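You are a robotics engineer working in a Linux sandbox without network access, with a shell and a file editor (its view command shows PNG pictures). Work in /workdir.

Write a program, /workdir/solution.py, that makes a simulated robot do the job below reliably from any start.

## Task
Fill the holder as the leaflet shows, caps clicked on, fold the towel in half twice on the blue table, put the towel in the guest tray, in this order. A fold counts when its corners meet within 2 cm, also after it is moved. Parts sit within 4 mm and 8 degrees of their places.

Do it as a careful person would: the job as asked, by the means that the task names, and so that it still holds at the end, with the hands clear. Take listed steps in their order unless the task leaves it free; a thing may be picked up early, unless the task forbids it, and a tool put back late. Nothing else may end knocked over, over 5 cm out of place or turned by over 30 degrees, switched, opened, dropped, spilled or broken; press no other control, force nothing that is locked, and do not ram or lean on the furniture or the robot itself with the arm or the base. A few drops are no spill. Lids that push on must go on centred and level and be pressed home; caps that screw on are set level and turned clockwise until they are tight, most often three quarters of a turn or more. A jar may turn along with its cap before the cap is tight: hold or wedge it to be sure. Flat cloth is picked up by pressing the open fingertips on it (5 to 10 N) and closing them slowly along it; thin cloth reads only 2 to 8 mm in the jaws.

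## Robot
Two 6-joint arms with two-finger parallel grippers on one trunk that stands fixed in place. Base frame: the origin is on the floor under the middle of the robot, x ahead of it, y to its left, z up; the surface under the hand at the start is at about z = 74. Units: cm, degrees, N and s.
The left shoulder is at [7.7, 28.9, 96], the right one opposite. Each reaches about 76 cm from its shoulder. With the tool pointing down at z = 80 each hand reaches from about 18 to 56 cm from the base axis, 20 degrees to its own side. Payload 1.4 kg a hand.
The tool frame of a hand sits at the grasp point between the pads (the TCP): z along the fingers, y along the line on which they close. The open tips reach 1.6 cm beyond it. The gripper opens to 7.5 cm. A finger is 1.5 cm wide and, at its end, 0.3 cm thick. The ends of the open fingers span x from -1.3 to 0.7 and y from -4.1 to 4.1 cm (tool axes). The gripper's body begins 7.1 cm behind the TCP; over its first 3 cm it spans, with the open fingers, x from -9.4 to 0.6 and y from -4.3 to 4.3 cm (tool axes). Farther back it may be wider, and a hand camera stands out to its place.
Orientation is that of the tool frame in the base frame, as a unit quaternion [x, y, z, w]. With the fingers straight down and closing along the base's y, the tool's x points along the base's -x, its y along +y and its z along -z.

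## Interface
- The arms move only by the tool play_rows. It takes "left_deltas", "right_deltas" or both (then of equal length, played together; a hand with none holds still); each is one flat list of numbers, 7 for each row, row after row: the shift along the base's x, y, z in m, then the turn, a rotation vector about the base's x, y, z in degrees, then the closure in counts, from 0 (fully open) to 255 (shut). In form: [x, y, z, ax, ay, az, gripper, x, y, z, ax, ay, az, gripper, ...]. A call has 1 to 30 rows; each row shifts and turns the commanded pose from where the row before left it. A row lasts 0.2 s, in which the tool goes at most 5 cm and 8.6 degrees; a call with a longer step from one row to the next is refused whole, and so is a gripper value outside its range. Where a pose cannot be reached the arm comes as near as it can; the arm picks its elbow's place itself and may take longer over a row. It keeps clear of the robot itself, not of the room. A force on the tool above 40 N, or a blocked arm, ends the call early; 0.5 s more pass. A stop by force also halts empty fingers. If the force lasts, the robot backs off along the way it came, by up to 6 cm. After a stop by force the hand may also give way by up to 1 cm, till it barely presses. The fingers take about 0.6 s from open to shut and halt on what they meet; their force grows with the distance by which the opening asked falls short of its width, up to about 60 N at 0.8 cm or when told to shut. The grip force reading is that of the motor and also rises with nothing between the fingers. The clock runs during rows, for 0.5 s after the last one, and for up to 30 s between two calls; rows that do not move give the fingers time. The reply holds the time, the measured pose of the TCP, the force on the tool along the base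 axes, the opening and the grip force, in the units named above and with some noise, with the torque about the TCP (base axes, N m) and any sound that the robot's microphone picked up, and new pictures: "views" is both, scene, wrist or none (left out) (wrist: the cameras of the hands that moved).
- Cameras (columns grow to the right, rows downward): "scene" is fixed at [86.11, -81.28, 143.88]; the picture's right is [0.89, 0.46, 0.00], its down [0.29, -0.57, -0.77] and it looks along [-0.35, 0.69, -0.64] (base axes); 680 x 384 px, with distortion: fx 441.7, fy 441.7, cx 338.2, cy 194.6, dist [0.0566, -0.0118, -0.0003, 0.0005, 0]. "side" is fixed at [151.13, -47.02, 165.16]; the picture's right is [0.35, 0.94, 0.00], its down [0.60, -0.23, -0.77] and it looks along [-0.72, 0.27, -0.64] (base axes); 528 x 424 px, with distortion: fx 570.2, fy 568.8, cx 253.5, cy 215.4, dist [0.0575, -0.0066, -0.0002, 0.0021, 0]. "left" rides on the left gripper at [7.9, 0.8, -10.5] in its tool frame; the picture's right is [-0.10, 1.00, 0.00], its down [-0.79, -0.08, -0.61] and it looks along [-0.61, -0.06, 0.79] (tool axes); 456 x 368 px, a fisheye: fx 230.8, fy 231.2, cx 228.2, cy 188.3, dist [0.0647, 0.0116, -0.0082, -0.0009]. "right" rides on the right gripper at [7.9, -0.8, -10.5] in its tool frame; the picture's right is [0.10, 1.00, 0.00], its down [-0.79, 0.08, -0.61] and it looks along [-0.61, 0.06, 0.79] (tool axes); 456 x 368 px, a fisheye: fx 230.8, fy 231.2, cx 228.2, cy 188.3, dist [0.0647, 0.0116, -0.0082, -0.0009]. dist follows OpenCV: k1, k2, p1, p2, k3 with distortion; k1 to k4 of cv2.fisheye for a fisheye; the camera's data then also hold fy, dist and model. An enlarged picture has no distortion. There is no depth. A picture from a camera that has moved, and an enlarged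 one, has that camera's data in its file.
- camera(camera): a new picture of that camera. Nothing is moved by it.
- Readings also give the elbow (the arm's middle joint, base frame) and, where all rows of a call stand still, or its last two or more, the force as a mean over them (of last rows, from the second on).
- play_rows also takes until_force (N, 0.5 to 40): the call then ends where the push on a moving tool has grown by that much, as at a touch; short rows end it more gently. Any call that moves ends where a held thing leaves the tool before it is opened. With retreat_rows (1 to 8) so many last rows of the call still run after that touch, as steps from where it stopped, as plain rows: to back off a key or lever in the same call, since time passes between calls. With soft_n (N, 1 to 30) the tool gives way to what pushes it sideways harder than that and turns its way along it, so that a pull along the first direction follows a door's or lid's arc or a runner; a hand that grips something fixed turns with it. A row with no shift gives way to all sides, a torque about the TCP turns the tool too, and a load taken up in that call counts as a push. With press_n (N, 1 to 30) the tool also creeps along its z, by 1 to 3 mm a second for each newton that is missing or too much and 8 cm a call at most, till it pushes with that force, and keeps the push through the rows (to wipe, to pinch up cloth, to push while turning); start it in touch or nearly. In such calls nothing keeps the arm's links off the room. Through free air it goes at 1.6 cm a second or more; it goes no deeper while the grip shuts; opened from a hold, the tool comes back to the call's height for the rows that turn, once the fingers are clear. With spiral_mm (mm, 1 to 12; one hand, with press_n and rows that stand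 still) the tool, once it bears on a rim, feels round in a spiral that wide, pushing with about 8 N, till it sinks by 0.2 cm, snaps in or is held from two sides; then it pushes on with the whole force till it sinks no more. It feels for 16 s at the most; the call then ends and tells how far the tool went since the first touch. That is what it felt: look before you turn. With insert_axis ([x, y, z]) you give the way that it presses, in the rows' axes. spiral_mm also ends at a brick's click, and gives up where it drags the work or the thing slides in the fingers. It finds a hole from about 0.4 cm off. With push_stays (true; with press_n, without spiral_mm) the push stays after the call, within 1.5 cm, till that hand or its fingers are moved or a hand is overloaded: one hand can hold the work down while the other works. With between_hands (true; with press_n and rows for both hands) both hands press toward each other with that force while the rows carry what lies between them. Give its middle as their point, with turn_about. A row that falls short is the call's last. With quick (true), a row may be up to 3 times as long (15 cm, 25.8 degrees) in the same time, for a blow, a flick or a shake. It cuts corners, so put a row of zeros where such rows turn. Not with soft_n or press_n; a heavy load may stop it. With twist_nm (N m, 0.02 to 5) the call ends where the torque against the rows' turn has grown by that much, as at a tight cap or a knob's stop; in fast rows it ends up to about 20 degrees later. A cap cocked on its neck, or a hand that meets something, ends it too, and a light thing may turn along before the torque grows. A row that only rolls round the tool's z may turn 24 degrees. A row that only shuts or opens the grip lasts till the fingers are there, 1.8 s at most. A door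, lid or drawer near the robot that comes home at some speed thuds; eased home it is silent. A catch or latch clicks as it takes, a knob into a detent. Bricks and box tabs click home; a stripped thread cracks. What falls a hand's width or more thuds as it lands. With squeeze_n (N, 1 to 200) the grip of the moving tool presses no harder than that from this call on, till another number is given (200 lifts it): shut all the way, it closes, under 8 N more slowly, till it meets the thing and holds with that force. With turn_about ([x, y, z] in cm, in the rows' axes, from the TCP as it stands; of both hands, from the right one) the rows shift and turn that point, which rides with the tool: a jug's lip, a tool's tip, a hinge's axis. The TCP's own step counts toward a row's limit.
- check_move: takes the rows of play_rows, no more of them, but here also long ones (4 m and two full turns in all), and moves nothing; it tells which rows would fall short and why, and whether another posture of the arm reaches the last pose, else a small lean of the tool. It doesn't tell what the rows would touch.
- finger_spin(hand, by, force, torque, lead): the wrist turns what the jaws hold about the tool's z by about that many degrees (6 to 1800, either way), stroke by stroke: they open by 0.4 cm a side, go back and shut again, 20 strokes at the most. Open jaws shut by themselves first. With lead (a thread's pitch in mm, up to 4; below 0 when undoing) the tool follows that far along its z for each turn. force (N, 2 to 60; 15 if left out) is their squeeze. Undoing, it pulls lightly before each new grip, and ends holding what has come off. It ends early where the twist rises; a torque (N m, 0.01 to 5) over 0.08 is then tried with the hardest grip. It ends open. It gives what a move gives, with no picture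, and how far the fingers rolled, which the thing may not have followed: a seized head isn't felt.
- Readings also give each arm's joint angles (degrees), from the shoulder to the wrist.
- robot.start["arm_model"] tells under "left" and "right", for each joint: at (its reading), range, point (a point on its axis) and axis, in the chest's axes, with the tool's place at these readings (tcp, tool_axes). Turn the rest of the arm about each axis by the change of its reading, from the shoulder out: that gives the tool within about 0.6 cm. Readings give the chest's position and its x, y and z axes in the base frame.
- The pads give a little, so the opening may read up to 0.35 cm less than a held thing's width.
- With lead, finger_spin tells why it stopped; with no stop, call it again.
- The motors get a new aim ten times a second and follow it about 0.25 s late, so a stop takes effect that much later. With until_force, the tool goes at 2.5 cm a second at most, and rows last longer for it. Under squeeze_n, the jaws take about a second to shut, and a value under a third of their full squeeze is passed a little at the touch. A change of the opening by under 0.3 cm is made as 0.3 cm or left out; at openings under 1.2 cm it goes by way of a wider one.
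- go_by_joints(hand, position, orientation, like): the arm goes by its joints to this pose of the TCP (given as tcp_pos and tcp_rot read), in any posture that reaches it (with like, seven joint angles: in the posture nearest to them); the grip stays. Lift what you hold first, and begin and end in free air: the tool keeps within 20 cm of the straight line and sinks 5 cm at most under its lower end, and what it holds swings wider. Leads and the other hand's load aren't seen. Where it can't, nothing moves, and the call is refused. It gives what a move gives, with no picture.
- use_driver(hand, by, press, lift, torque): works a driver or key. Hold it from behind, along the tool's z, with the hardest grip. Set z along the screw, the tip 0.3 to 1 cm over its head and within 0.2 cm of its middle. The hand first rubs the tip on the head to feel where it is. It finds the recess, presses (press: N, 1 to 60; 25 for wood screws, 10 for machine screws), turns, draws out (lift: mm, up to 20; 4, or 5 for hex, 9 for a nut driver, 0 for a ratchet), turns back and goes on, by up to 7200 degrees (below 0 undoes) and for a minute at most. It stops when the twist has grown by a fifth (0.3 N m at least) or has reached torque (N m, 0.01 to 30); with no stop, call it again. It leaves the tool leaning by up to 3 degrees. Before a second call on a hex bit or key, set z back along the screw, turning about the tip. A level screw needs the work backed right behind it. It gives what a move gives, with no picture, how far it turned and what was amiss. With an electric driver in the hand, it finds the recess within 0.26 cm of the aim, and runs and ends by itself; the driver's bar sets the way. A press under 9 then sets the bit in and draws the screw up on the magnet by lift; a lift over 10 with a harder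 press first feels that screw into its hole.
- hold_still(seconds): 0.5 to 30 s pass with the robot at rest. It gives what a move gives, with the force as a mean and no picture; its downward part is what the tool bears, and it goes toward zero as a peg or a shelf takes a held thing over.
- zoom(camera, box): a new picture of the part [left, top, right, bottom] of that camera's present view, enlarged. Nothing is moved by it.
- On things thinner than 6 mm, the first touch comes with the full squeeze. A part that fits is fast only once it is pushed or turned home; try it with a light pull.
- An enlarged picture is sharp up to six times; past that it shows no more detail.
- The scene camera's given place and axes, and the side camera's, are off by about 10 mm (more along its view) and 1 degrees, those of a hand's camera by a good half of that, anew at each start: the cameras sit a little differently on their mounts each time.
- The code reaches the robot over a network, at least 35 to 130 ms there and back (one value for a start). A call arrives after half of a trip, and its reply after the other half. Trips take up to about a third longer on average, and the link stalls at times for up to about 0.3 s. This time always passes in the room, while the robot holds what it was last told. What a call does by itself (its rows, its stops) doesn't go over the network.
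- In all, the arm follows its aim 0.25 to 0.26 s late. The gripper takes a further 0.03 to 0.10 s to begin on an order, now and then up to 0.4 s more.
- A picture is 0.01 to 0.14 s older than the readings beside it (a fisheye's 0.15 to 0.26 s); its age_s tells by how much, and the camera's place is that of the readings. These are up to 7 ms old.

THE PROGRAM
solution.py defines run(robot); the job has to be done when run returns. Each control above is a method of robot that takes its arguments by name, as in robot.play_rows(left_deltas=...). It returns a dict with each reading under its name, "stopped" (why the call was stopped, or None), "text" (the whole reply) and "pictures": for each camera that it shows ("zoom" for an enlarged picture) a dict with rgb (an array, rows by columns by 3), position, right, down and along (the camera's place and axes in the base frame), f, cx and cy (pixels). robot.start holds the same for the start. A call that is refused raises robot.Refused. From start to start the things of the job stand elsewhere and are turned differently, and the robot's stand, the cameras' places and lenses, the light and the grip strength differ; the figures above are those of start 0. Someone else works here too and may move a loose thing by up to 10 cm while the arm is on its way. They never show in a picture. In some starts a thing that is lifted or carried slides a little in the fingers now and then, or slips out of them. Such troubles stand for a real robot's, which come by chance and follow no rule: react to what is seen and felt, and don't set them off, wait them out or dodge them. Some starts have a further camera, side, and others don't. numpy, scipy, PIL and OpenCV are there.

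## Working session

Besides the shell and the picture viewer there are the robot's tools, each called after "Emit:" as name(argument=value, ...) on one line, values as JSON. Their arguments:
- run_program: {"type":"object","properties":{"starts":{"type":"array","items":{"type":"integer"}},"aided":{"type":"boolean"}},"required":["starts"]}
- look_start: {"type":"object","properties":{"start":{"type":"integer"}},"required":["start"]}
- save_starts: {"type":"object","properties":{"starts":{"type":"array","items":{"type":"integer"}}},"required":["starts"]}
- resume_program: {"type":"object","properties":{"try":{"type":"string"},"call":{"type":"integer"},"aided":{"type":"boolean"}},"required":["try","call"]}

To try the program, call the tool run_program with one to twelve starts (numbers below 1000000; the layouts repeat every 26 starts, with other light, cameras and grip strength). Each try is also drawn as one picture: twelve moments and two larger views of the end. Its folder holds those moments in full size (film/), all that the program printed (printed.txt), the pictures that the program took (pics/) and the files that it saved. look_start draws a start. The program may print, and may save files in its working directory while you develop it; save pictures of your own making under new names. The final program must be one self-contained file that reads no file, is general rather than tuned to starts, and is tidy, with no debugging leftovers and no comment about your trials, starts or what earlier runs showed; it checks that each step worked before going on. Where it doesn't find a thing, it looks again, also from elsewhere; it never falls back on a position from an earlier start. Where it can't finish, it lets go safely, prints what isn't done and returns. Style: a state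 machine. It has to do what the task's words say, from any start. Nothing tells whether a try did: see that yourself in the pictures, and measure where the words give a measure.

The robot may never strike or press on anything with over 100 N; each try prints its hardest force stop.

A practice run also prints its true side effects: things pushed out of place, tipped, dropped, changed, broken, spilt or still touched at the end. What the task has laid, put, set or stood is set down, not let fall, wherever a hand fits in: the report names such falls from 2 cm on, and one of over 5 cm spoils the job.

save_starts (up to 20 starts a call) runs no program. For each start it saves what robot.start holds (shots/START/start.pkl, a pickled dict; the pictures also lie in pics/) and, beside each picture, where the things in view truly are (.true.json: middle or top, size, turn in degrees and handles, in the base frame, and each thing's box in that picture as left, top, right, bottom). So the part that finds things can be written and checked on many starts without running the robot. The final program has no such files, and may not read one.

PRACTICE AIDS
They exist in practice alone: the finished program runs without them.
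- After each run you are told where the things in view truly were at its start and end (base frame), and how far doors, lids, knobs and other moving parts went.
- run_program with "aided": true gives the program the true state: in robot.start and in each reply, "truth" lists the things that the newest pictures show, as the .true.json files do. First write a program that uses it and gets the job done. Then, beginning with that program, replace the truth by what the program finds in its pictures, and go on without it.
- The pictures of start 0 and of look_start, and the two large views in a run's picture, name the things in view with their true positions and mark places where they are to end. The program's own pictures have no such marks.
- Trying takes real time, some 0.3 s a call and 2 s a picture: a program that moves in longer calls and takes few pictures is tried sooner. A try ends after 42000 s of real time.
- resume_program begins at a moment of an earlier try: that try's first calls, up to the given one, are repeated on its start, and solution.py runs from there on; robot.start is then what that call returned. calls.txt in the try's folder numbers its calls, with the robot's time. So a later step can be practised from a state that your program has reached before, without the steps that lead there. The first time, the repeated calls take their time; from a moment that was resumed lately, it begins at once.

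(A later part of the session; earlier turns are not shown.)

```bash
cd /workdir && cat src/a_geometry.py src/b_vision.py
```

```text
"""Fill the bottle holder, click the caps on, fold the towel twice and lay it in the guest tray.

The cameras calibrate the arms on the things that stand on the table; a state machine then works
through the job and looks after every step. Units: cm, degrees, N. Poses are 4 x 4 matrices.
"""
import cv2
import numpy as np
from scipy import ndimage
from scipy.spatial import cKDTree
from scipy.spatial.transform import Rotation

HANDS = ('left', 'right')
UP = np.array([0.0, 0.0, 1.0])
TABLE_Z = 74.0


class Trouble(Exception):
    """A step did not go as planned; the state machine decides what comes next."""


# ---------------------------------------------------------------------------------------------
# Geometry
# ---------------------------------------------------------------------------------------------

def norm(v):
    return np.linalg.norm(v, axis=-1)


def unit(v):
    return v / (norm(v)[..., None] + 1e-12)


def wrap(degrees):
    return (degrees + 180) % 360 - 180


def azimuth(v):
    return np.degrees(np.arctan2(v[..., 1], v[..., 0]))


def level(degrees):
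    """The level unit vector with this azimuth."""
    a = np.radians(degrees)
    return np.stack([np.cos(a), np.sin(a), 0 * a], -1)


def at_height(point, z):
    return np.array([point[0], point[1], z], float)


def shift(v):
    v = np.asarray(v, float)
    pose = np.tile(np.eye(4), v.shape[:-1] + (1, 1))
    pose[..., :3, 3] = v
    return pose


def turn(axis, degrees):
    """Rotation about x (0), y (1) or z (2); takes arrays of angles too."""
    a = np.radians(degrees)
    i, j = (axis + 1) % 3, (axis + 2) % 3
    pose = np.tile(np.eye(4), np.shape(a) + (1, 1))
    pose[..., i, i] = pose[..., j, j] = np.cos(a)
    pose[..., j, i] = np.sin(a)
    pose[..., i, j] = -np.sin(a)
    return pose


def twist(step):
    """Pose from a shift (first three numbers) and a rotation vector (last three)."""
    pose = shift(step[:3])
    pose[:3, :3] = Rotation.from_rotvec(step[3:], degrees=True).as_matrix()
    return pose


def difference(a, b):
    """Shift and rotation vector, along the base axes, that lead from pose a to pose b."""
    spin = Rotation.from_matrix(b[..., :3, :3] @ np.swapaxes(a[..., :3, :3], -1, -2))
    return np.concatenate([b[..., :3, 3] - a[..., :3, 3], spin.as_rotvec(degrees=True)], -1)


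def stepped(pose, step):
    """The pose, shifted and turned in place along the base axes."""
    moved = twist(step) @ pose
    moved[:3, 3] = pose[:3, 3] + step[:3]
    return moved


def between(a, b, shares):
    step = difference(a, b)
    return np.array([stepped(a, step * share) for share in shares])


def raised(pose, height):
    return shift(np.multiply.outer(height, UP)) @ pose


def carry(pose, points):
    return np.asarray(points, float) @ np.swapaxes(pose[..., :3, :3], -1, -2) + (
        pose[..., None, :3, 3] if pose.ndim > 2 else pose[:3, 3])


def place(pose):
    return pose[..., :3, 3]


def flat_pose(x, y, yaw, z=TABLE_Z):
    return shift([x, y, z]) @ turn(2, yaw)


def grid(*axes):
    return np.stack(np.meshgrid(*axes, indexing='ij'), -1).reshape(-1, len(axes)).astype(float)


inverse = np.linalg.inv
FINGERS_DOWN = np.diag([-1.0, 1.0, -1.0, 1.0])


def tool_pose(point, heading, tilt=0.0, roll=0.0):
    """Fingers down, then tilted so that they point toward the heading."""
    return shift(point) @ turn(2, heading) @ turn(1, -np.asarray(tilt)) @ turn(2, roll) @ FINGERS_DOWN


class Linkage:
    """Kinematics of one arm: yaw, three pitches, a sideways swing and a roll."""

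    AXES = (2, 1, 1, 1, 0, 2)
    OFFSETS = ((0, 0, 0), (2, 0, 0), (0, 0, 26.4), (24.5, 0, 6), (0, 0, -7.4), (0, 0, 0))
    TCP = np.array([4.4, 0, 16.63])
    # Mass (kg), the link that bears it and its place on that link.
    MASSES = ((1.2, 1, (0, 0, 13.2)), (0.9, 2, (12.2, 0, 3)), (0.45, 3, (0, 0, -3.7)),
              (0.4, 4, (0, 0, -3)), (0.55, 5, (-0.5, 0, -9)))
    STIFFNESS = np.radians([80, 80, 80, 10, 10, 10])

    def __init__(self, hand):
        self.side = 1 if hand == 'left' else -1
        self.base = np.array([6.0, 30.0 * self.side, 96.0])
        self.low = np.array([-160.5 - 12.5 * self.side, -88, -88, -178, -88, -118])
        self.high = np.array([160.5 - 12.5 * self.side, 118, 85, -2, 88, 118])

    def angles(self, reading):
        q, side = reading, self.side
        return np.array([-side * q[0], q[1], q[3] - 90, q[4] - 90, side * (q[5] - 90), side * q[6]])

    def links(self, angles):
        """Poses of the six links and of the tool."""
        pose, poses = shift(self.base), []
        for joint, (axis, offset) in enumerate(zip(self.AXES, self.OFFSETS)):
            pose = pose @ shift(offset) @ turn(axis, angles[..., joint])
            poses.append(pose)
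        return np.stack(poses + [pose @ FINGERS_DOWN @ shift(self.TCP)], -3)

    def tool(self, angles):
        return self.links(angles)[..., 6, :, :]

    def joint_axes(self, links):
        return np.stack([links[..., joint, :3, axis] for joint, axis in enumerate(self.AXES)], -2)

    def torques(self, angles):
        """What gravity asks of each joint, in N m."""
        links = self.links(angles)
        axes, total = self.joint_axes(links), np.zeros(angles.shape)
        for mass, link, point in self.MASSES:
            lever = place(links[..., link, :, :] @ shift(point))[..., None, :] - place(links)[..., :6, :]
            total += (np.cross(lever, -0.0981 * mass * UP) * axes).sum(-1) * (np.arange(6) <= link)
        return total

    def strain(self, angles, point, force):
        """How far the joints must be commanded past these angles to push on a point with this force."""
        links = self.links(angles)
        torques = (np.cross(point - place(links)[:6], force) * self.joint_axes(links)).sum(-1) / 100
        return torques / self.STIFFNESS

    def solve(self, pose):
        """Joint angles for tool poses, and how many cm farther the arm could stretch."""
        wrist = place(pose @ shift(-self.TCP)) - self.base
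        yaw = azimuth(wrist)
        m = turn(2, -yaw) @ pose @ FINGERS_DOWN
        swing = -np.arcsin(np.clip(m[..., 1, 2], -1, 1))
        pitch = np.arctan2(m[..., 0, 2], m[..., 2, 2])
        roll = np.arctan2(m[..., 1, 0], m[..., 1, 1])
        out = norm(wrist[..., :2]) - 2 + 7.4 * np.sin(pitch)
        high = wrist[..., 2] + 7.4 * np.cos(pitch)
        upper, fore = 26.4, np.hypot(24.5, 6)
        cosine = (out ** 2 + high ** 2 - upper ** 2 - fore ** 2) / (2 * upper * fore)
        bend = np.arccos(np.clip(cosine, -1, 1))
        shoulder = np.arctan2(out, high) - np.arctan2(fore * np.sin(bend), upper + fore * np.cos(bend))
        elbow = bend - np.pi / 2 + np.arctan2(6, 24.5)
        rest = np.degrees(np.stack([shoulder, elbow, pitch - shoulder - elbow, swing, roll], -1))
        return wrap(np.concatenate([np.asarray(yaw)[..., None], rest], -1)), upper + fore - np.hypot(out, high)

    def slack(self, angles):
        """Degrees left to the nearest joint limit."""
        return np.minimum(angles - self.low, self.high - angles).min(-1)


# ---------------------------------------------------------------------------------------------
# Pictures
# ---------------------------------------------------------------------------------------------

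GREEN, ORANGE, BLUE, PINK, PURPLE, WHITE, TABLE, YELLOW, BROWN, OTHER, DARK, UNSEEN = range(12)
BOTTLES = (GREEN, ORANGE, BLUE, PINK, PURPLE)
CAP = WHITE
NAMES = ('shampoo', 'hair oil', 'body wash', 'lotion', 'talc', 'cap')

# Each colour is a segment in the plane of log(R/G) and log(B/G), counted from the table's blue.
PALETTE = ((GREEN, (-0.20, -0.50), (-0.65, -0.68)), (GREEN, (-0.25, -0.35), (-0.55, -0.60)),
           (ORANGE, (0.66, -0.80), (0.85, -1.45)), (BLUE, (-0.33, 0.20), (-0.65, 0.33)),
           (PINK, (0.60, -0.04), (0.85, 0.05)), (PURPLE, (0.45, 0.27), (0.62, 0.46)),
           (WHITE, (0.19, -0.20), (0.27, -0.33)), (TABLE, (-0.06, 0.03), (0.04, -0.04)),
           (YELLOW, (0.39, -0.75), (0.50, -1.60)), (BROWN, (0.52, -0.36), (0.58, -0.66)),
           (OTHER, (0.30, -0.48), (0.34, -0.56)))
RING_COLOURS = ((GREEN, TABLE), (ORANGE, BROWN), (BLUE, TABLE), (PINK, PURPLE), (PURPLE, PINK, TABLE))

# Round things as (radius, height) from their foot.
BODY = ((1.45, 0.0), (1.6, 0.2), (1.6, 5.6), (1.28, 6.2))
NECK = ((0.72, 6.2), (0.72, 7.0), (0.57, 7.2))
SHAKER = ((1.45, 0.0), (1.6, 0.2), (1.6, 6.2), (1.5, 6.6))
LID = ((1.25, 0.0), (1.25, 1.55), (1.1, 1.7))
RING = ((2.2, 0.0),)
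CIRCLE = level(np.arange(0.0, 360.0, 10.0))


def colour_table():
    chroma = grid(*[(np.arange(256) - 128) / 64] * 2)
    distance = np.full((len(chroma), DARK), 9.0)
    for colour, start, end in PALETTE:
        along = np.subtract(end, start)
        share = np.clip((chroma - start) @ along / (along @ along), 0, 1)
        distance[:, colour] = np.minimum(distance[:, colour], norm(chroma - start - share[:, None] * along))
    return distance.argmin(1).astype(np.uint8).reshape(256, 256)


COLOUR_TABLE = colour_table()


class View:
    """A picture with its lens, its camera's pose and a colour label for each pixel."""

    def __init__(self, picture, blue=None):
        u, _, vt = np.linalg.svd(np.c_[picture['right'], picture['down'], picture['along']])
        self.given = shift(picture['position'])
        self.given[:3, :3] = u @ vt
        self.pose = self.given
        self.focal = np.array([picture['f'], picture.get('fy', picture['f'])], float)
        self.centre = np.array([picture['cx'], picture['cy']], float)
        self.fisheye = picture.get('model') == 'fisheye'
        self.k = np.zeros(5) if picture.get('dist') is None else np.array(picture['dist'], float)
        self.image = cv2.GaussianBlur(picture['rgb'].astype(np.float32), (0, 0), 0.7)
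        self.size = np.array(self.image.shape[1::-1])
        logs, light = np.log(self.image + 4), self.image.max(-1)
        chroma = logs[..., ::2] - logs[..., 1:2]
        self.blue = self.table_blue(chroma[::3, ::3].reshape(-1, 2), light[::3, ::3].ravel(), blue)
        index = np.clip((chroma - self.blue[:2]) * 64 + 128.5, 0, 255).astype(np.uint8)
        self.labels = COLOUR_TABLE[index[..., 0], index[..., 1]]
        dull = np.isin(self.labels, (WHITE, OTHER))
        dark = (light < self.blue[2] * np.where(dull, 0.62, 0.22)).astype(np.uint8)
        thick = cv2.morphologyEx(dark, cv2.MORPH_OPEN, np.ones((4, 4), np.uint8)) & dark
        if self.fisheye:
            # A small dark patch on its own is the shaded side of something white, not a part of the robot.
            _, patches, stats, _ = cv2.connectedComponentsWithStats(dark)
            small = (stats[:, 4] < 1000) & (np.bincount(patches.ravel(), thick.ravel()) > 0)
            dark[small[patches] & (self.labels == WHITE) & (light > 0.2 * self.blue[2])] = 0
        self.labels[dark > 0] = OTHER
        self.labels[thick & dark > 0] = DARK

    @staticmethod
    def table_blue(chroma, light, known):
        """Chroma and brightness of the table in this picture: the reference for all colours."""
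        guess = np.array([-0.21, 0.18, 105.0]) if known is None else known
        near = (norm(chroma - guess[:2]) < (0.2 if known is None else 0.06)) & (light > 40)
        if near.mean() < (0.03 if known is None else 0.08):
            return guess
        for _ in range(5):
            middle = np.median(chroma[near], 0)
            near = (norm(chroma - middle) < 0.09) & (light > 40)
        return np.r_[middle, np.median(light[near])]

    @property
    def eye(self):
        return self.pose[:3, 3]

    def scale(self, point):
        """Pixels to the cm at that point."""
        return self.focal[0] / norm(point - self.eye)

    def project(self, points):
        local = (np.asarray(points, float) - self.eye) @ self.pose[:3, :3]
        k, side = self.k, local[..., :2]
        if self.fisheye:
            radius = norm(side) + 1e-9
            angle = np.minimum(np.arctan2(radius, local[..., 2]), 1.5)
            xy = side * (angle * np.polyval(np.r_[k[::-1], 1], angle ** 2) / radius)[..., None]
        else:
            xy = self.distort(np.clip(side / np.maximum(local[..., 2:], 1e-3), -9, 9))
        return xy * self.focal + self.centre

    def distort(self, xy):
        k, square = self.k, np.minimum((xy ** 2).sum(-1, keepdims=True), 2)
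        radial = 1 + square * (k[0] + square * (k[1] + square * k[4]))
        return xy * (radial + 2 * (xy @ k[[3, 2]])[..., None]) + square * k[[3, 2]]

    def bearing(self, pixels):
        """Unit vectors in the camera's own axes."""
        seen = (np.asarray(pixels, float) - self.centre) / self.focal
        if self.fisheye:
            radius = angle = norm(seen)[..., None] + 1e-9
            for _ in range(8):
                angle = radius / np.polyval(np.r_[self.k[::-1], 1], angle ** 2)
            return np.concatenate([seen / radius * np.sin(angle), np.cos(angle)], -1)
        xy = seen
        for _ in range(6):
            xy = xy + seen - self.distort(xy)
        return unit(np.concatenate([xy, np.ones_like(xy[..., :1])], -1))

    def ray(self, pixels):
        return self.bearing(pixels) @ self.pose[:3, :3].T

    def on_plane(self, pixels, z):
        ray = self.ray(pixels)
        return self.eye + ray * (z - self.eye[2]) / ray[..., 2:]

    @staticmethod
    def sample(image, pixels, fill=0, blend=cv2.INTER_LINEAR):
        flat = np.asarray(pixels, np.float32).reshape(-1, 2)
        rows = np.resize(flat, (len(flat) // 512 + 1, 512, 2))
        values = cv2.remap(image, rows, None, blend, borderMode=cv2.BORDER_CONSTANT, borderValue=(fill,) * 3)
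        return values.reshape(-1, *image.shape[2:])[:len(flat)].reshape(np.shape(pixels)[:-1] + image.shape[2:])

    def label(self, pixels):
        return self.sample(self.labels, pixels, UNSEEN, cv2.INTER_NEAREST)

    def label_at(self, points):
        return self.label(self.project(points))

    def hull(self, points):
        return cv2.convexHull(self.project(points).astype(np.float32))[:, 0]


def solid(profile):
    return np.concatenate([CIRCLE * radius + height * UP for radius, height in profile])


def shape_of(kind):
    """Parts of a thing, each as profile, colours and the height under which it is ignored."""
    if kind == CAP:
        return [(LID, (WHITE,), -1)]
    if kind == PURPLE:
        return [(SHAKER, (PURPLE, WHITE), -1)]
    return [(BODY, (kind, WHITE) + (BROWN,) * (kind == ORANGE), -1), (NECK, (WHITE,), -1)]


def middle_of(kind):
    return UP * (0.85 if kind == CAP else 3.3)


def width_of(kind):
    return 2.5 if kind == CAP else 3.2


def resting(kind, foot, heading=0.0, attitude=0.0):
    """The pose of a thing over this point, tipped toward the heading by the attitude (0: it stands)."""
    middle, angle = middle_of(kind), np.radians(attitude)
    height = middle[2] * abs(np.cos(angle)) + width_of(kind) / 2 * abs(np.sin(angle))
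    return raised(shift(foot), height) @ turn(2, heading) @ turn(1, attitude) @ shift(-middle)


def hulls_of(view, shape, pose):
    return [view.hull(carry(pose, solid(profile))) for profile, _, _ in shape]


def inside(polygon, pixels, margin=0.0):
    """Which pixels lie in a convex polygon that has been grown by the margin."""
    sides = np.roll(polygon, -1, 0) - polygon
    outward = unit(np.c_[sides[:, 1], -sides[:, 0]])
    return ((pixels[:, None] - polygon) * outward).sum(-1).max(1) < margin


def silhouette(view, profile, pose, count):
    """Evenly spread points on a part's outline, in its own axes, and their normals in the picture."""
    points = solid(profile)
    pixels = view.project(carry(pose, points))
    start = cv2.convexHull(pixels.astype(np.float32), returnPoints=False)[:, 0]
    end = np.roll(start, -1)
    sides = pixels[end] - pixels[start]
    way = np.r_[0, np.cumsum(norm(sides) + 1e-9)]
    steps = (np.arange(count) + 0.5) / count * way[-1]
    k = np.searchsorted(way, steps) - 1
    share = ((steps - way[k]) / (way[k + 1] - way[k]))[:, None]
    return points[start[k]] * (1 - share) + points[end[k]] * share, unit(np.c_[sides[k, 1], -sides[k, 0]])


def find_edges(view, pixels, normals, reach, colours):
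    """How far along each normal the given colours end, and how clear that edge is (0 to 1)."""
    step = max(0.5, reach / 14)
    width = max(2, round(2.5 / step))
    count = int(reach / step) + width + 3
    way = np.arange(-count, count + 1) * step
    lines = pixels[:, None] + normals[:, None] * way[:, None]
    labels = view.label(lines)
    kernel = np.r_[np.ones(width), 0, -np.ones(width)] / width
    drop, plain = (ndimage.correlate1d(np.isin(labels, some).astype(float), kernel, axis=1, mode='nearest')
                   * (abs(way) <= reach) for some in (colours, colours[:1]))
    drop = np.where(drop.max(1, keepdims=True) > 0.7, drop, np.maximum(drop, plain))
    hidden = ndimage.correlate1d((labels >= DARK).astype(float), np.maximum(-kernel, 0), axis=1, mode='nearest')
    best = (drop * (1 - 0.4 * (way / reach) ** 2)).argmax(1)
    slope = norm(np.gradient(view.sample(view.image, lines), axis=1))
    offset = way[best]
    for _ in range(3):
        weight = slope ** 2 * np.exp(-0.5 * ((way - offset[:, None]) / max(1.5, step * 1.2)) ** 2) + 1e-9
        offset = weight @ way / weight.sum(1)
    row = np.arange(len(pixels))
    return offset, np.clip((drop[row, best] - 0.4) / 0.4, 0, 1) * (hidden[row, best] < 0.6)


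def trace(view, shape, pose, reach, covers):
    """A thing's visible outline: its points, their normals, the measured pixels and their weights."""
    hulls, found = hulls_of(view, shape, pose), []
    for index, (profile, colours, floor) in enumerate(shape):
        points, normals = silhouette(view, profile, pose, 24 if index else 48)
        pixels = view.project(carry(pose, points))
        keep = points[:, 2] > floor
        for hull in list(covers) + hulls[index + 1:]:
            keep &= ~inside(hull, pixels, 1.5)
        if keep.any():
            offset, weight = find_edges(view, pixels[keep], normals[keep], reach, colours)
            found.append((points[keep], normals[keep], pixels[keep] + normals[keep] * offset[:, None], weight))
    return [np.concatenate(column) for column in zip(*found)]


def fit_outline(view, shape, pose, freedom, reach, covers=()):
    """Moves a thing within the given freedoms (steps of one sigma) till its outline fits the picture.

    Gives the pose, the share of the outline that fits, and the sum of the normals' outer products.
    """
    freedom = np.asarray(freedom, float)
    scale = view.scale(place(pose))
    amounts, nudges = np.zeros(len(freedom)), np.eye(len(freedom)) * 1e-3
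    for pixels_off in (max(reach * scale, 3), max(reach * scale / 2.5, 2.5), max(0.12 * scale, 2)):
        outline = trace(view, shape, stepped(pose, amounts @ freedom), pixels_off, covers)
        if not outline or outline[3].sum() < 4:
            return pose, 0.0, np.zeros((2, 2))
        points, normals, measured, clear = outline
        misses = [((view.project(carry(stepped(pose, (amounts + nudge) @ freedom), points)) - measured)
                   * normals).sum(1) for nudge in np.vstack([0 * amounts, nudges])]
        slopes, change = (np.array(misses[1:]) - misses[0]).T / 1e-3, 0 * amounts
        for widen in (3, 2, 1, 1, 1, 1):
            miss = misses[0] + slopes @ change
            weight = clear / (1 + (miss / (widen * max(pixels_off / 3, 0.8))) ** 2) ** 2
            normal = slopes.T @ (slopes * weight[:, None]) + np.eye(len(amounts))
            change = -np.linalg.solve(normal, amounts + slopes.T @ (weight * misses[0]))
        amounts = amounts + change
    good = clear * (abs(misses[0] + slopes @ change) < max(1.1, 0.09 * scale))
    return stepped(pose, amounts @ freedom), good.sum() / max(len(good), 24), (normals * good[:, None]).T @ normals


def spot(view, shape, pose, reach, covers=()):
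    """Fits an outline by sliding it across the line of sight; a thing that lies is turned as well."""
    sight = unit(place(pose) - view.eye)
    across = unit(np.cross(sight, view.pose[:3, 1]))
    freedom = np.c_[5 * np.array([across, np.cross(sight, across)]), np.zeros((2, 3))]
    if abs(pose[2, 2]) < 0.5:
        freedom = np.r_[freedom, [[0, 0, 0, 0, 0, 15]]]
    return fit_outline(view, shape, pose, freedom, reach, covers)


def end_vote(view, kind, pose):
    """Looks at the end that faces the camera: 1 if it suits this pose, -1 if it is the other end, else 0.

    The foot of a cap shows its dark bore, the top of the shaker its six holes.
    """
    top = (view.eye - place(pose)) @ pose[:3, 2] > 0
    centre = middle_of(kind) * 2 * top
    sight = view.eye - carry(pose, centre)
    sharpness = unit(sight) @ pose[:3, 2] * (1 if top else -1) * view.focal[0] / norm(sight)
    pixels = view.project(carry(pose, CIRCLE * np.array([0.4, 0.68, 0.8, 1.05])[:, None, None] + centre))
    if kind not in (CAP, PURPLE) or sharpness < (4 if kind == CAP else 6) or np.mean(view.label(pixels[3]) == kind) < 0.9:
        return 0
    light = np.log(view.sample(view.image, pixels).sum(-1) + 9)
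    if kind == CAP:
        bore = np.median(light[3]) - np.median(light[0])
        marked = int(bore > 0.28) - int(abs(bore) < 0.1)
        return -marked if top else marked
    holes = abs(np.fft.rfft(light[1:3])[:, 6]).max() / 18
    marked = int(holes > 0.035) - int(holes < 0.02)
    return marked if top else -marked


def best_match(view, kind, pose, reach):
    """Slides a thing's mask over the labels near its pose: the best pose and its score."""
    scale = view.scale(place(pose))
    hulls = hulls_of(view, shape_of(kind), pose)
    corners, zoom = np.concatenate(hulls), min(1, 5 / scale)
    rim = max(2, round(0.5 * scale * zoom))
    origin = corners.min(0) - (rim + 1) / zoom
    size = np.ceil((corners.max(0) - origin) * zoom + rim + 2).astype(int)
    if size.max() > 200 or size.min() < 5:
        return pose, -1.0
    masks = [cv2.fillConvexPoly(np.zeros(size[::-1], np.uint8), np.round((hull - origin) * zoom * 16).astype(np.int32),
                                1, shift=4) for hull in hulls]
    whole = np.max(masks, 0)
    inner = cv2.dilate(whole, np.ones((3, 3), np.uint8)) if rim > 2 else whole
    around = cv2.dilate(whole, cv2.getStructuringElement(cv2.MORPH_ELLIPSE, (2 * rim + 1,) * 2)) > inner
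    span = int(reach * scale * zoom) + 1
    window = np.stack(np.meshgrid(np.arange(-span, size[0] + span), np.arange(-span, size[1] + span)), -1)
    labels = view.label(window / zoom + origin)

    def cover(mask, values):
        table = np.array([values.get(colour, 0) for colour in range(UNSEEN + 1)], np.float32)
        return cv2.matchTemplate(table[labels], mask.astype(np.float32), cv2.TM_CCORR) / max(mask.sum(), 1)

    if kind == CAP:
        nearby = {WHITE: 1.2, YELLOW: 0.8, OTHER: 0.6, BROWN: 0.4, DARK: 0.3, UNSEEN: 0.3}
        score = cover(whole, {WHITE: 1}) - cover(around, {**dict.fromkeys(BOTTLES, 0.2), **nearby})
    else:
        body = masks[0] > masks[1] if len(masks) > 1 else whole
        shades = {kind: 1, WHITE: 0.8, DARK: 0.3, OTHER: 0.3, BROWN: 0.9 * (kind == ORANGE)}
        score = (np.minimum(cover(body, {kind: 2.5, BROWN: shades[BROWN]}), cover(body, shades))
                 - cover(around, {kind: 1.2, WHITE: 0.45, OTHER: 0.25, BROWN: 0.4}))
        if len(masks) > 1:
            score -= 0.25 * (1 - cover(masks[1], {WHITE: 1, OTHER: 0.7}))
    row, column = np.unravel_index(score.argmax(), score.shape)
    middle = carry(pose, middle_of(kind))
    moved = view.on_plane(view.project(middle) + np.array([column - span, row - span]) / zoom, middle[2])
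    return shift(moved - middle) @ pose, float(score[row, column])


class Sighting:
    """A thing found in a picture, refined from a rough pose with the score of its mask."""

    def __init__(self, view, kind, pose, score):
        self.kind, self.height = kind, carry(pose, middle_of(kind))[2]
        pose, self.fit, self.spread = spot(view, shape_of(kind), pose, 0.5)
        self.pixel, self.quality = view.project(carry(pose, middle_of(kind))), self.fit * score
        self.heading, self.attitude = (azimuth(pose[:3, 2]), 90) if pose[2, 2] < 0.5 else (0, 0)

    def point(self, view):
        return view.on_plane(self.pixel, self.height)


def detect(view, kind, fallen=False):
    """All things of a kind that stand on the table or, if they may have fallen, lie there."""
    _, _, stats, centres = cv2.connectedComponentsWithStats((view.labels == kind).astype(np.uint8))
    found, reach = [], 1.2 if kind == CAP else 3
    for area, centre in zip(stats[1:, 4], centres[1:]):
        if area < 8 or view.ray(centre)[2] > -0.12:
            continue
        point = view.on_plane(centre, TABLE_Z + middle_of(kind)[2])
        if norm(point[:2] - (25, 0)) > 85 or not 1.5 < area / view.scale(point) ** 2 < (14 if kind == CAP else 70):
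            continue
        matches = [best_match(view, kind, shift(at_height(point, TABLE_Z)), reach)]
        if fallen and view.scale(point) * width_of(kind) > (16 if kind == CAP else 12):
            foot = at_height(view.on_plane(centre, TABLE_Z + width_of(kind) / 2), TABLE_Z)
            lying = [best_match(view, kind, resting(kind, foot, heading, 90), reach) for heading in range(0, 360, 15)]
            matches += sorted(lying, key=lambda match: -match[1])[:4]
        sightings = [Sighting(view, kind, pose, score) for pose, score in matches if score > (0.3 if fallen else 0.42)]
        found += [sighting for sighting in sightings if sighting.fit > 0.4]
    found.sort(key=lambda sighting: sighting.attitude / 900 - sighting.quality)
    apart = 2 if kind == CAP else 4
    return [sighting for index, sighting in enumerate(found)
            if all(norm(sighting.point(view) - better.point(view)) > apart for better in found[:index])]


def match_plan(views, z, template, centre, reach, yaws, cell=0.5):
    """Searches for a flat pattern at height z. Gives x, y, yaw and the score of the best place.

    The template lists groups of points, each with the worth of the colours that may show there.
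    """
    margin = int(max(norm(points).max() for points, _ in template) / cell) + 2
    count = 2 * int(reach / cell) + 1
    axis = (np.arange(count + 2 * margin) - margin - count // 2) * cell
    cells = grid(axis + centre[0], axis + centre[1], [z])
    labels = np.array([view.label_at(cells) for view in views])
    seen = np.maximum((labels < DARK).sum(0), 1)
    maps = []
    for _, values in template:
        table = np.array([values.get(colour, 0) for colour in range(UNSEEN + 1)], np.float32)
        maps.append((table[labels].sum(0) / seen).astype(np.float32).reshape(len(axis), -1))
    best = np.array([0, 0, 0, -np.inf])
    for yaw in yaws:
        score = np.zeros((count, count), np.float32)
        for (points, _), worth in zip(template, maps):
            steps = np.round(points @ turn(2, yaw)[:2, :2].T / cell).astype(int) + margin
            score += sum(worth[i:i + count, j:j + count] for i, j in steps) / len(points)
        score = cv2.GaussianBlur(score, (3, 3), 0.6)
        i, j = np.unravel_index(score.argmax(), score.shape)
        if score[i, j] > best[3]:
            best = np.array([centre[0] + axis[i + margin], centre[1] + axis[j + margin], yaw, score[i, j]])
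    return best[:3], best[3]


def fingertip(lights, guess, reach=34, fine=4):
    """The pixel of the very end of a finger: it is what stays dark in all pictures of its camera."""
    left, top = int(guess[0]) - reach, int(guess[1]) - reach
    patches = np.array([light[top:top + 3 * reach, left:left + 2 * reach] for light in lights])
    brightest, light = (cv2.resize(patch, None, fx=fine, fy=fine, interpolation=cv2.INTER_CUBIC)
                        for patch in (patches.max(0), patches.mean(0)))
    _, blobs = cv2.connectedComponents((brightest < 0.65).astype(np.uint8))
    sizes = np.bincount(blobs[-1], minlength=2)[1:]
    finger = blobs == sizes.argmax() + 1
    row = finger.any(1).argmax()
    if not sizes.any() or row < 5 * fine or finger[row:row + 6 * fine].sum() > 45 * fine ** 2:
        return None
    column = int(np.flatnonzero(finger[row]).mean())
    corner = np.array([max(0, column - 7 * fine), row - 4 * fine])
    window = np.s_[corner[1]:row + 7 * fine, corner[0]:column + 7 * fine]
    near = cv2.dilate(finger.astype(np.uint8), np.ones((4 * fine + 1,) * 2, np.uint8))[window] > 0
    light = light[window]
    rows, columns = np.nonzero(near & (light < (np.median(light[~near]) + np.median(light[finger[window]])) / 2))
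    end = rows <= rows.min() + 2 * fine
    tip = rows.min() + np.searchsorted(np.cumsum(np.bincount(rows[end] - rows.min())), fine * fine)
    return (corner + [columns[end].mean() + 0.5, tip + 0.5]) / fine - 0.5 + [left, top]
```

```bash
cd /workdir && cat src/d_scene.py
```

```text
# ---------------------------------------------------------------------------------------------
# The scene: what stands where
# ---------------------------------------------------------------------------------------------

HOLDER_HALF = np.array([14.3, 3.0])
HOLDER_TOP = TABLE_Z + 2.4
SEAT_Z = TABLE_Z + 0.8
HOLES = np.outer(np.arange(-2, 3) * 5.6, [1, 0, 0])
PALE = {WHITE: 1.0, OTHER: 1.0}
PLATE = np.r_[grid([-13.8, -8.4, -2.8, 2.8, 8.4, 13.8], [-2.4, -1.2, 0, 1.2, 2.4])]
HOLDER_PLAN = [((HOLES[k] + CIRCLE[::3] * 1.9)[:, :2], {**dict.fromkeys(RING_COLOURS[k], 0.05), k: 0.12})
               for k in BOTTLES]
HOLDER_PLAN += [(PLATE, {WHITE: 0.25, OTHER: 0.25, TABLE: -0.15}),
                (np.r_[grid(np.arange(-12, 13, 3), [-5.5, 5.5]), grid([-16.5, 16.5], [-2, 0, 2])],
                 {TABLE: 0.15, YELLOW: 0.1, WHITE: -0.1})]

TRAY_HALF = np.array([10.0, 13.5])
TRAY_TOP = TABLE_Z + 2.8
TRAY_RIM = np.r_[grid([-1, 1], np.linspace(-0.8, 0.8, 7)), grid(np.linspace(-0.8, 0.8, 7), [-1, 1])]
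WOOD = {BROWN: 0.5, ORANGE: 0.4, OTHER: 0.15, TABLE: -0.2}
TRAY_PLAN = [(np.r_[TRAY_RIM * (TRAY_HALF - 0.6), TRAY_RIM * (TRAY_HALF - 5)], WOOD),
             (TRAY_RIM * (TRAY_HALF + 0.6), {colour: -worth for colour, worth in WOOD.items()})]
# The leaflet leans back from its foot, which lies along its own x.
LEAFLET_PLAN = [(grid(np.linspace(-19, 19, 14), [1, 2]), {WHITE: 0.3, OTHER: 0.2, TABLE: -0.3}),
                (grid([-19.8, 19.8], [0.6, 1.2]), {WHITE: 0.2, OTHER: 0.15, TABLE: -0.2}),
                (grid(np.linspace(-19, 19, 14), [-0.8]), {TABLE: 0.3}),
                (grid([-22.2, 22.2], [0.6, 1.2]), {TABLE: 0.2})]
# The table lies on the +y side of its near edge.
EDGE_PLAN = [(grid(np.linspace(-30, 30, 21), [0.7, 2]), {TABLE: 0.5}),
             (grid(np.linspace(-30, 30, 21), [-0.7, -2]), {TABLE: -0.5, WHITE: 0.5, OTHER: 0.5})]


def box_gap(pose, low, high, points):
    """Signed distance of points from a box given in the axes of a pose."""
    local = carry(inverse(pose), points)
    beyond = np.maximum(np.subtract(low, local), np.subtract(local, high))
    return norm(np.maximum(beyond, 0)) + np.minimum(beyond.max(-1), 0)


def post_gap(centre, radius, top, points):
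    aside, above = norm(points[..., :2] - centre[:2]) - radius, points[..., 2] - top
    return np.hypot(np.maximum(aside, 0), np.maximum(above, 0)) + np.minimum(np.maximum(aside, above), 0)


def leaflet_gap(pose, points, half_width=21.0):
    before_face = carry(inverse(pose), points) @ [0, -0.9, 0.43]
    return np.maximum(box_gap(pose, (-half_width, 0, -5), (half_width, 19.5, 26.5), points), before_face)


def body_gap(points):
    """Distance of points from the robot's beam, its mast and the feet of its arms."""
    gap = box_gap(np.eye(4), (-9, -43.3, 78), (16.3, 43.3, 86.2), points)
    for centre, radius, top in (((0, 0), 4.5, 200), ((6.5, 30), 5.4, 103), ((6.5, -30), 5.4, 103)):
        gap = np.minimum(gap, post_gap(np.array(centre), radius, top, points))
    return gap


class Thing:
    """A bottle or a cap that rests on the table or, once seated, stands in the holder."""

    def __init__(self, kind, mark, support, attitude):
        self.kind, self.mark, self.support, self.attitude = kind, mark, support, attitude
        self.seated = self.capped = False
        self.failures = self.checks = self.votes = 0

    @property
    def known(self):
        """Whether it has been seen well enough to be gripped; a fallen cap or shaker must have shown an end."""
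        return self.support > 1.2 and (self.votes > 0 or self.attitude != 90 or self.kind not in (CAP, PURPLE))

    @property
    def z(self):
        return SEAT_Z if self.seated else TABLE_Z

    @property
    def local(self):
        """Its pose in the axes of its landmark."""
        return resting(self.kind, UP * self.z, 0, self.attitude)

    @property
    def offset(self):
        """The point of its landmark by which it is followed."""
        return carry(self.local, 6.2 * UP if self.seated else middle_of(self.kind))

    @property
    def size(self):
        """Radius and height of a post that encloses it."""
        if self.attitude == 90:
            return (1.5, 2.5) if self.kind == CAP else (3.8, 3.2)
        return (1.25, 1.7) if self.kind == CAP else (1.6, 8.0 if self.capped else 7.2)

    @property
    def shape(self):
        if not self.seated:
            return shape_of(self.kind)
        body = (((1.6, 3.8),) + (SHAKER if self.kind == PURPLE else BODY)[2:], (self.kind,), 4.0)
        top = (tuple((r, z + 6.2) for r, z in LID) if self.capped else NECK, (WHITE,), -1)
        return [body] if self.kind == PURPLE else [body, top]


class Scene:
    """Keeps track of the holder, the bottles and the caps in every picture that is taken."""

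    def __init__(self):
        self.calibration = Calibration()
        self.things = []
        self.holder_mark = None
        self.holder_support = 0.0
        self.blues = {}
        self.table = self.leaflet = self.tray = None
        self.heap = np.zeros((0, 3))
        self.cells = grid(np.arange(0, 85, 2.5), np.arange(-55, 85, 2.5), [TABLE_Z])
        self.searched = np.zeros(len(self.cells), bool)
        self.last_known = {}

    @property
    def holder(self):
        return self.calibration.landmark(self.holder_mark)

    def hole(self, kind):
        return at_height(carry(self.holder, HOLES[kind]), SEAT_Z)

    def foot(self, thing):
        return at_height(self.calibration.values[thing.mark], thing.z)

    def heading(self, thing):
        return self.calibration.values[thing.mark][2]

    def pose(self, thing):
        return self.calibration.landmark(thing.mark, 0) @ thing.local

    def loose(self, kind):
        """The things of a kind that rest on the table and have been seen well, best first."""
        things = [thing for thing in self.things if thing.kind == kind and not thing.seated and thing.known]
        return sorted(things, key=lambda thing: -thing.support)[:4 if kind == CAP else 1]

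    def seated(self, kind):
        return next((thing for thing in self.things if thing.kind == kind and thing.seated), None)

    def add(self, kind, foot, support, sigma=30.0, heading=0.0, attitude=0):
        if attitude == -90:
            heading, attitude = heading + 180, 90
        self.things.append(Thing(kind, self.calibration.add_landmark(*foot[:2], heading, sigma, 10), support, attitude))
        return self.things[-1]

    def renew(self, thing, foot, sigma):
        thing.mark = self.calibration.add_landmark(*foot[:2], self.heading(thing), sigma, 10)

    def reverse(self, thing):
        """The thing's ends have been mistaken for each other."""
        if thing.attitude == 90:
            thing.mark = self.calibration.add_landmark(*self.foot(thing)[:2], self.heading(thing) + 180, 0.3, 8)
        else:
            thing.attitude = 180 - thing.attitude
        thing.votes = 1

    def renew_holder(self, plan=None, sigma=0.25):
        """From now on the holder, with all that is in it, may stand a little (or quite) elsewhere."""
        old = self.holder
        plan = self.calibration.values[self.holder_mark] if plan is None else plan
        self.holder_mark = self.calibration.add_landmark(*plan, sigma, 4 * sigma)
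        for thing in self.things:
            if thing.seated:
                self.renew(thing, carry(self.holder @ inverse(old), self.foot(thing)), sigma)

    def fixture_gap(self, points):
        """Distance from the holder, the tray and the leaflet; an unseen leaflet is taken to be wide and near."""
        if self.holder_mark is None:
            return np.full(np.shape(points)[:-1], 99.0)
        gap = box_gap(self.holder, np.r_[-HOLDER_HALF, -5], np.r_[HOLDER_HALF, 2.4], points)
        if self.tray is not None:
            gap = np.minimum(gap, box_gap(self.tray, np.r_[-TRAY_HALF, -5], np.r_[TRAY_HALF, 2.8], points))
        if self.leaflet is not None:
            gap = np.minimum(gap, leaflet_gap(self.leaflet, points))
        return gap

    def gap(self, points, skip=()):
        """Distance of points from everything on the table but the towel."""
        gap = self.fixture_gap(points)
        if self.leaflet is None and self.holder_mark is not None:
            gap = np.minimum(gap, leaflet_gap(self.holder @ shift([0, 4, 0]), points, 36.0))
        for thing in self.things:
            if thing not in skip and thing.support > 0.45:
                radius, height = thing.size
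                gap = np.minimum(gap, post_gap(self.foot(thing), radius, thing.z + height, points))
        return gap

    def heap_gap(self, points):
        """Distance of points from the crumpled towel."""
        if not len(self.heap):
            return np.full(np.shape(points)[:-1], 99.0)
        return cKDTree(self.heap).query(points, distance_upper_bound=8)[0].clip(0, 8) - 0.8

    def inset(self, points):
        """How far points lie in from the table's near edge."""
        return carry(inverse(self.table), points)[..., 1]

    def find_fixtures(self, views):
        """Finds the table's near edge, the leaflet, the tray and the crumpled towel in these pictures."""
        for view in views:
            self.calibration.aim(view)
        holder, yaw = self.holder, self.calibration.values[self.holder_mark][2]
        plan, score = match_plan(views, TABLE_Z, EDGE_PLAN, carry(holder, [0, -32, 0]), 10, yaw + np.arange(-30, 31, 1.5))
        if score > 0.6:
            self.table = flat_pose(*plan)
        plan, score = match_plan(views, TABLE_Z, LEAFLET_PLAN, carry(holder, [0, 12, 0]), 20, yaw + np.arange(-20, 21, 2))
        if score > 0.55:
            self.leaflet = flat_pose(*plan)
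        self.find_tray(views, carry(holder, [25, -10, 0]), 30)
        cells = carry(holder, grid(np.arange(-40, 40, 1.5), np.arange(-36, 12, 1.5), np.arange(0.5, 9, 1.5)))
        labels = np.array([view.label_at(cells) for view in views])
        seen, yellow = (labels < DARK).sum(0), (labels == YELLOW).sum(0)
        self.heap = cells[(yellow >= np.maximum(2, 0.6 * seen)) & ((labels == TABLE).sum(0) <= 0.08 * seen)]

    def find_tray(self, views, around, reach):
        plan, _ = match_plan(views, TRAY_TOP, TRAY_PLAN, around, reach, np.arange(-90, 90, 5), 0.8)
        plan, score = match_plan(views, TRAY_TOP, TRAY_PLAN, plan, 2, plan[2] + np.arange(-5, 6), 0.3)
        if score > 0.3:
            self.tray = flat_pose(*plan)
        return score > 0.3

    def view(self, camera, picture, angles=None):
        view = View(picture, self.blues.get(camera))
        self.blues.setdefault(camera, view.blue)
        self.calibration.add_shot(camera, view, angles)
        return view

    def observe(self, view, covers=()):
        """Takes in a picture. The covers are outlines of what the hands hold."""
        sightings = [sighting for kind in BOTTLES + (CAP,) for sighting in detect(view, kind, kind in self.last_known)
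                     if not any(inside(hull, sighting.pixel[None], 2)[0] for hull in covers)]
        self.lock_on(view, sightings)
        seen = self.track(view, covers)
        if self.holder_mark is None or self.holder_gone(view):
            self.search_holder(view)
        for thing in seen:
            if thing.votes < 0 and not thing.seated:
                self.reverse(thing)
        self.forget_missing(view, seen)
        self.add_new(view, sightings)
        if view.camera in HANDS:
            near = norm(self.cells - view.eye) < 42
            self.searched |= near & (view.label_at(self.cells) == TABLE) & (view.label_at(self.cells + UP) == TABLE)
        return seen

    def lose(self, thing, point):
        """A thing is no longer where it was; the table round that place has to be searched anew."""
        if thing in self.things:
            self.things.remove(thing)
        self.last_known[thing.kind] = at_height(point, TABLE_Z)
        self.searched &= norm(self.cells - self.last_known[thing.kind]) > 22

    def place_to_search(self, kind):
        """A doubtful sighting of a missing thing, else the nearest part of the table not yet seen bare."""
        for thing in self.things:
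            if thing.kind == kind and not thing.seated and not thing.known and thing.checks < 1 + 2 * thing.support:
                thing.checks += 1
                return self.foot(thing) + middle_of(kind)
        usual = carry(self.holder, [-18, -16, 0])
        cells = self.cells + UP
        free = ~self.searched & (self.inset(cells) > 1) & (self.gap(cells) > 1) & (self.heap_gap(cells) > 0.5)
        free &= (carry(inverse(self.holder), cells)[:, 1] < 25) & (body_gap(cells + 7 * UP) > -4)
        if not free.any():
            return None
        crowd = np.array([len(near) for near in cKDTree(cells[free]).query_ball_point(cells[free], 6)])
        best = cells[free][np.argmin(norm(cells[free] - self.last_known.get(kind, usual)) - 0.5 * crowd)]
        self.searched |= norm(cells - best) < 4
        return best

    def sigma(self, view, mark, offset):
        return np.sqrt(np.trace(self.calibration.doubt(view, mark, offset)))

    def candidates(self, view, sighting):
        """The known things that a sighting could be."""
        ray, matches = view.ray(sighting.pixel), []
        for thing in self.things:
            if thing.kind == sighting.kind and thing.attitude % 180 == sighting.attitude:
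                line = carry(self.pose(thing), middle_of(thing.kind)) - view.eye
                miss = line - ray * norm(line)
                doubt = self.calibration.doubt(view, thing.mark, thing.offset) + 0.3 ** 2 * np.eye(3)
                if miss @ np.linalg.solve(doubt, miss) < 14:
                    matches.append(thing)
        return matches

    def lock_on(self, view, sightings):
        """While the camera's pose is in doubt, bottles, holder and caps settle it roughly in turn."""
        calibration, count = self.calibration, len(self.calibration.bearings)
        for kinds in (BOTTLES, (), (CAP,)):
            before = len(calibration.bearings)
            for sighting in sightings:
                matches = self.candidates(view, sighting) if sighting.kind in kinds else []
                for thing in matches if len(matches) == 1 else []:
                    if not thing.seated and self.sigma(view, thing.mark, thing.offset) > 0.25:
                        spread = 3 * sighting.quality * np.eye(2)
                        calibration.add_bearing(view, thing.mark, thing.offset, sighting.point(view), spread)
            if not kinds and self.holder_mark is not None:
                self.lock_on_holder(view)
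            if len(calibration.bearings) > before:
                calibration.solve(4)
                calibration.aim(view)
        del calibration.bearings[count:]

    def lock_on_holder(self, view):
        sigma = self.sigma(view, self.holder_mark, UP * HOLDER_TOP)
        if sigma > 0.25:
            x, y, yaw = self.calibration.values[self.holder_mark]
            plan, score = match_plan([view], HOLDER_TOP, HOLDER_PLAN, (x, y), min(2 + 4 * sigma, 12),
                                     yaw + np.arange(-8, 9, 2), 0.35)
            if score > 0.55:
                for hole in HOLES[::4]:
                    self.calibration.add_bearing(view, self.holder_mark, hole + UP * HOLDER_TOP,
                                                 carry(flat_pose(*plan, HOLDER_TOP), hole), np.eye(2))

    def fit_things(self, view, covers):
        hulls = {thing: hulls_of(view, thing.shape, self.pose(thing))
                 for thing in self.things if thing.support > 1.2}
        fits = []
        for thing in self.things:
            foot = self.foot(thing)
            if view.label_at(at_height(foot, thing.offset[2])) == UNSEEN or norm(foot - view.eye) < 5:
                continue
            nearer = [hull for other in hulls if norm(self.foot(other) - view.eye) < norm(foot - view.eye)
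                      for hull in hulls[other]]
            pose, quality, spread = spot(view, thing.shape, self.pose(thing), 0.6, nearer + list(covers))
            firmness = np.linalg.eigvalsh(spread)[0]
            if firmness > 2.5 and quality > (0.3 if thing.seated else 0.36 if firmness > 5.5 else 0.6):
                thing.votes = min(thing.votes + end_vote(view, thing.kind, pose), 2)
                for along in (-2, 2) if thing.attitude == 90 else (0,):
                    offset = thing.offset + (along, 0, 0)
                    fits.append((thing, offset, carry(pose @ inverse(thing.local), offset), spread))
        if self.holder_mark is not None:
            covers = list(covers) + [hull for parts in hulls.values() for hull in parts]
            for kind in BOTTLES:
                centre = at_height(self.hole(kind), HOLDER_TOP)
                if view.scale(centre) * unit(view.eye - centre)[2] > 2.2:
                    pose, quality, spread = spot(view, [(RING, RING_COLOURS[kind], -1)], shift(centre), 0.6, covers)
                    if quality > 0.65 and np.linalg.eigvalsh(spread)[0] > 3:
                        fits.append((None, HOLES[kind] + UP * HOLDER_TOP, place(pose), spread))
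        return fits

    def track(self, view, covers):
        """Fits each known outline where it is expected. What has shifted gets a new landmark."""
        calibration, count = self.calibration, len(self.calibration.bearings)
        fits = [(thing, offset, view.project(point), spread)
                for thing, offset, point, spread in self.fit_things(view, covers)]
        for second_go in (False, True):
            del calibration.bearings[count:]
            for thing, offset, pixel, spread in fits:
                mark = thing.mark if thing else self.holder_mark
                point = view.eye + view.ray(pixel) * norm(carry(calibration.landmark(mark, 0), offset) - view.eye)
                calibration.add_bearing(view, mark, offset, point, spread)
            calibration.solve()
            calibration.aim(view)
            if second_go or not self.renew_shifted(view, fits):
                break
        seen = list(dict.fromkeys(fit[0] for fit in fits if fit[0]))
        for thing in seen:
            thing.support += 0.8
        self.holder_support += sum(fit[0] is None for fit in fits)
        return seen

    def renew_shifted(self, view, fits):
        rings_off, renewed = [], False
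        for thing, offset, pixel, spread in fits:
            point = carry(self.calibration.landmark(thing.mark if thing else self.holder_mark, 0), offset)
            off = norm(view.project(point) - pixel) > 1.5 + 0.22 * view.scale(point)
            if thing is None:
                rings_off.append(off)
            elif thing.seated and norm(self.foot(thing) - self.hole(thing.kind)) > 0.7:
                self.renew(thing, self.hole(thing.kind), 0.2)
                renewed = True
            elif off and np.linalg.eigvalsh(spread)[0] > 8:
                self.renew(thing, self.foot(thing), 0.25 if thing.seated else 1.0)
                renewed = True
        if sum(rings_off) > max(1, len(rings_off) / 2):
            self.renew_holder(sigma=1.0)
            renewed = True
        return renewed

    def share(self, view, thing, colours):
        """How much of a thing's core shows these colours."""
        core = solid(shape_of(thing.kind)[0][0]) * 0.6 + middle_of(thing.kind) * 0.4
        return np.isin(view.label_at(carry(self.pose(thing), core)), colours).mean()

    def shows(self, view, thing):
        return thing in view.seen or self.share(view, thing, shape_of(thing.kind)[0][1]) > 0.9

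    def forget_missing(self, view, seen):
        for thing in list(self.things):
            if thing not in seen and not thing.seated:
                bare = self.share(view, thing, TABLE) > 0.6 and self.sigma(view, thing.mark, thing.offset) < 1.0
                if bare and thing.support > 1.2:
                    self.lose(thing, self.foot(thing))
                elif bare or (thing.support < 1.2 and self.fixture_gap(self.foot(thing) + UP) < 0):
                    self.things.remove(thing)

    def add_new(self, view, sightings):
        for sighting in sightings:
            kind, point = sighting.kind, sighting.point(view)
            rivals = [thing for thing in self.things if kind in (CAP, thing.kind)
                      and (thing.support > 1.2 or thing.kind != kind or thing.attitude == sighting.attitude)]
            hulls = [hull for thing in rivals for hull in hulls_of(view, thing.shape, self.pose(thing))]
            if self.holder_mark is not None:
                corners = grid(*np.outer(HOLDER_HALF, [-1, 1]), [0, 2.4])
                hulls.append(view.hull(carry(self.holder, corners)))
            if self.candidates(view, sighting) or any(inside(hull, sighting.pixel[None])[0] for hull in hulls):
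                continue
            if self.leaflet is not None and leaflet_gap(self.leaflet, np.linspace(point, view.eye, 40)).min() < 0:
                continue
            thing = self.add(kind, point, sighting.quality, 30.0, sighting.heading, sighting.attitude)
            self.calibration.add_bearing(view, thing.mark, thing.offset, point, sighting.spread * sighting.quality)
        self.calibration.solve(1)

    def holder_gone(self, view):
        labels = view.label(view.project(carry(self.holder, np.c_[PLATE * (1, 0.6), np.full(len(PLATE), 2.4)])))
        return np.sum(labels == TABLE) > 6 and self.sigma(view, self.holder_mark, UP * HOLDER_TOP) < 0.7

    def search_holder(self, view):
        if self.holder_mark is None or self.holder_support < 4:
            plan, _ = match_plan([view], HOLDER_TOP, HOLDER_PLAN, (52, 5), 36, np.arange(-180, 180, 4), 0.5)
        else:
            x, y, yaw = self.calibration.values[self.holder_mark]
            plan, _ = match_plan([view], HOLDER_TOP, HOLDER_PLAN, (x, y), 14, yaw + np.arange(-48, 49, 4), 0.5)
        plan, score = match_plan([view], HOLDER_TOP, HOLDER_PLAN, plan, 1.5, plan[2] + np.arange(-3, 3.5, 1), 0.2)
        if score < 0.6:
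            return
        if self.holder_mark is None:
            self.holder_mark = self.calibration.add_landmark(*plan)
        else:
            self.renew_holder(plan, 1.0)
        for hole in HOLES[::4]:
            self.calibration.add_bearing(view, self.holder_mark, hole + UP * HOLDER_TOP,
                                         carry(flat_pose(*plan, HOLDER_TOP), hole), 0.5 * np.eye(2))
        self.calibration.solve()
```

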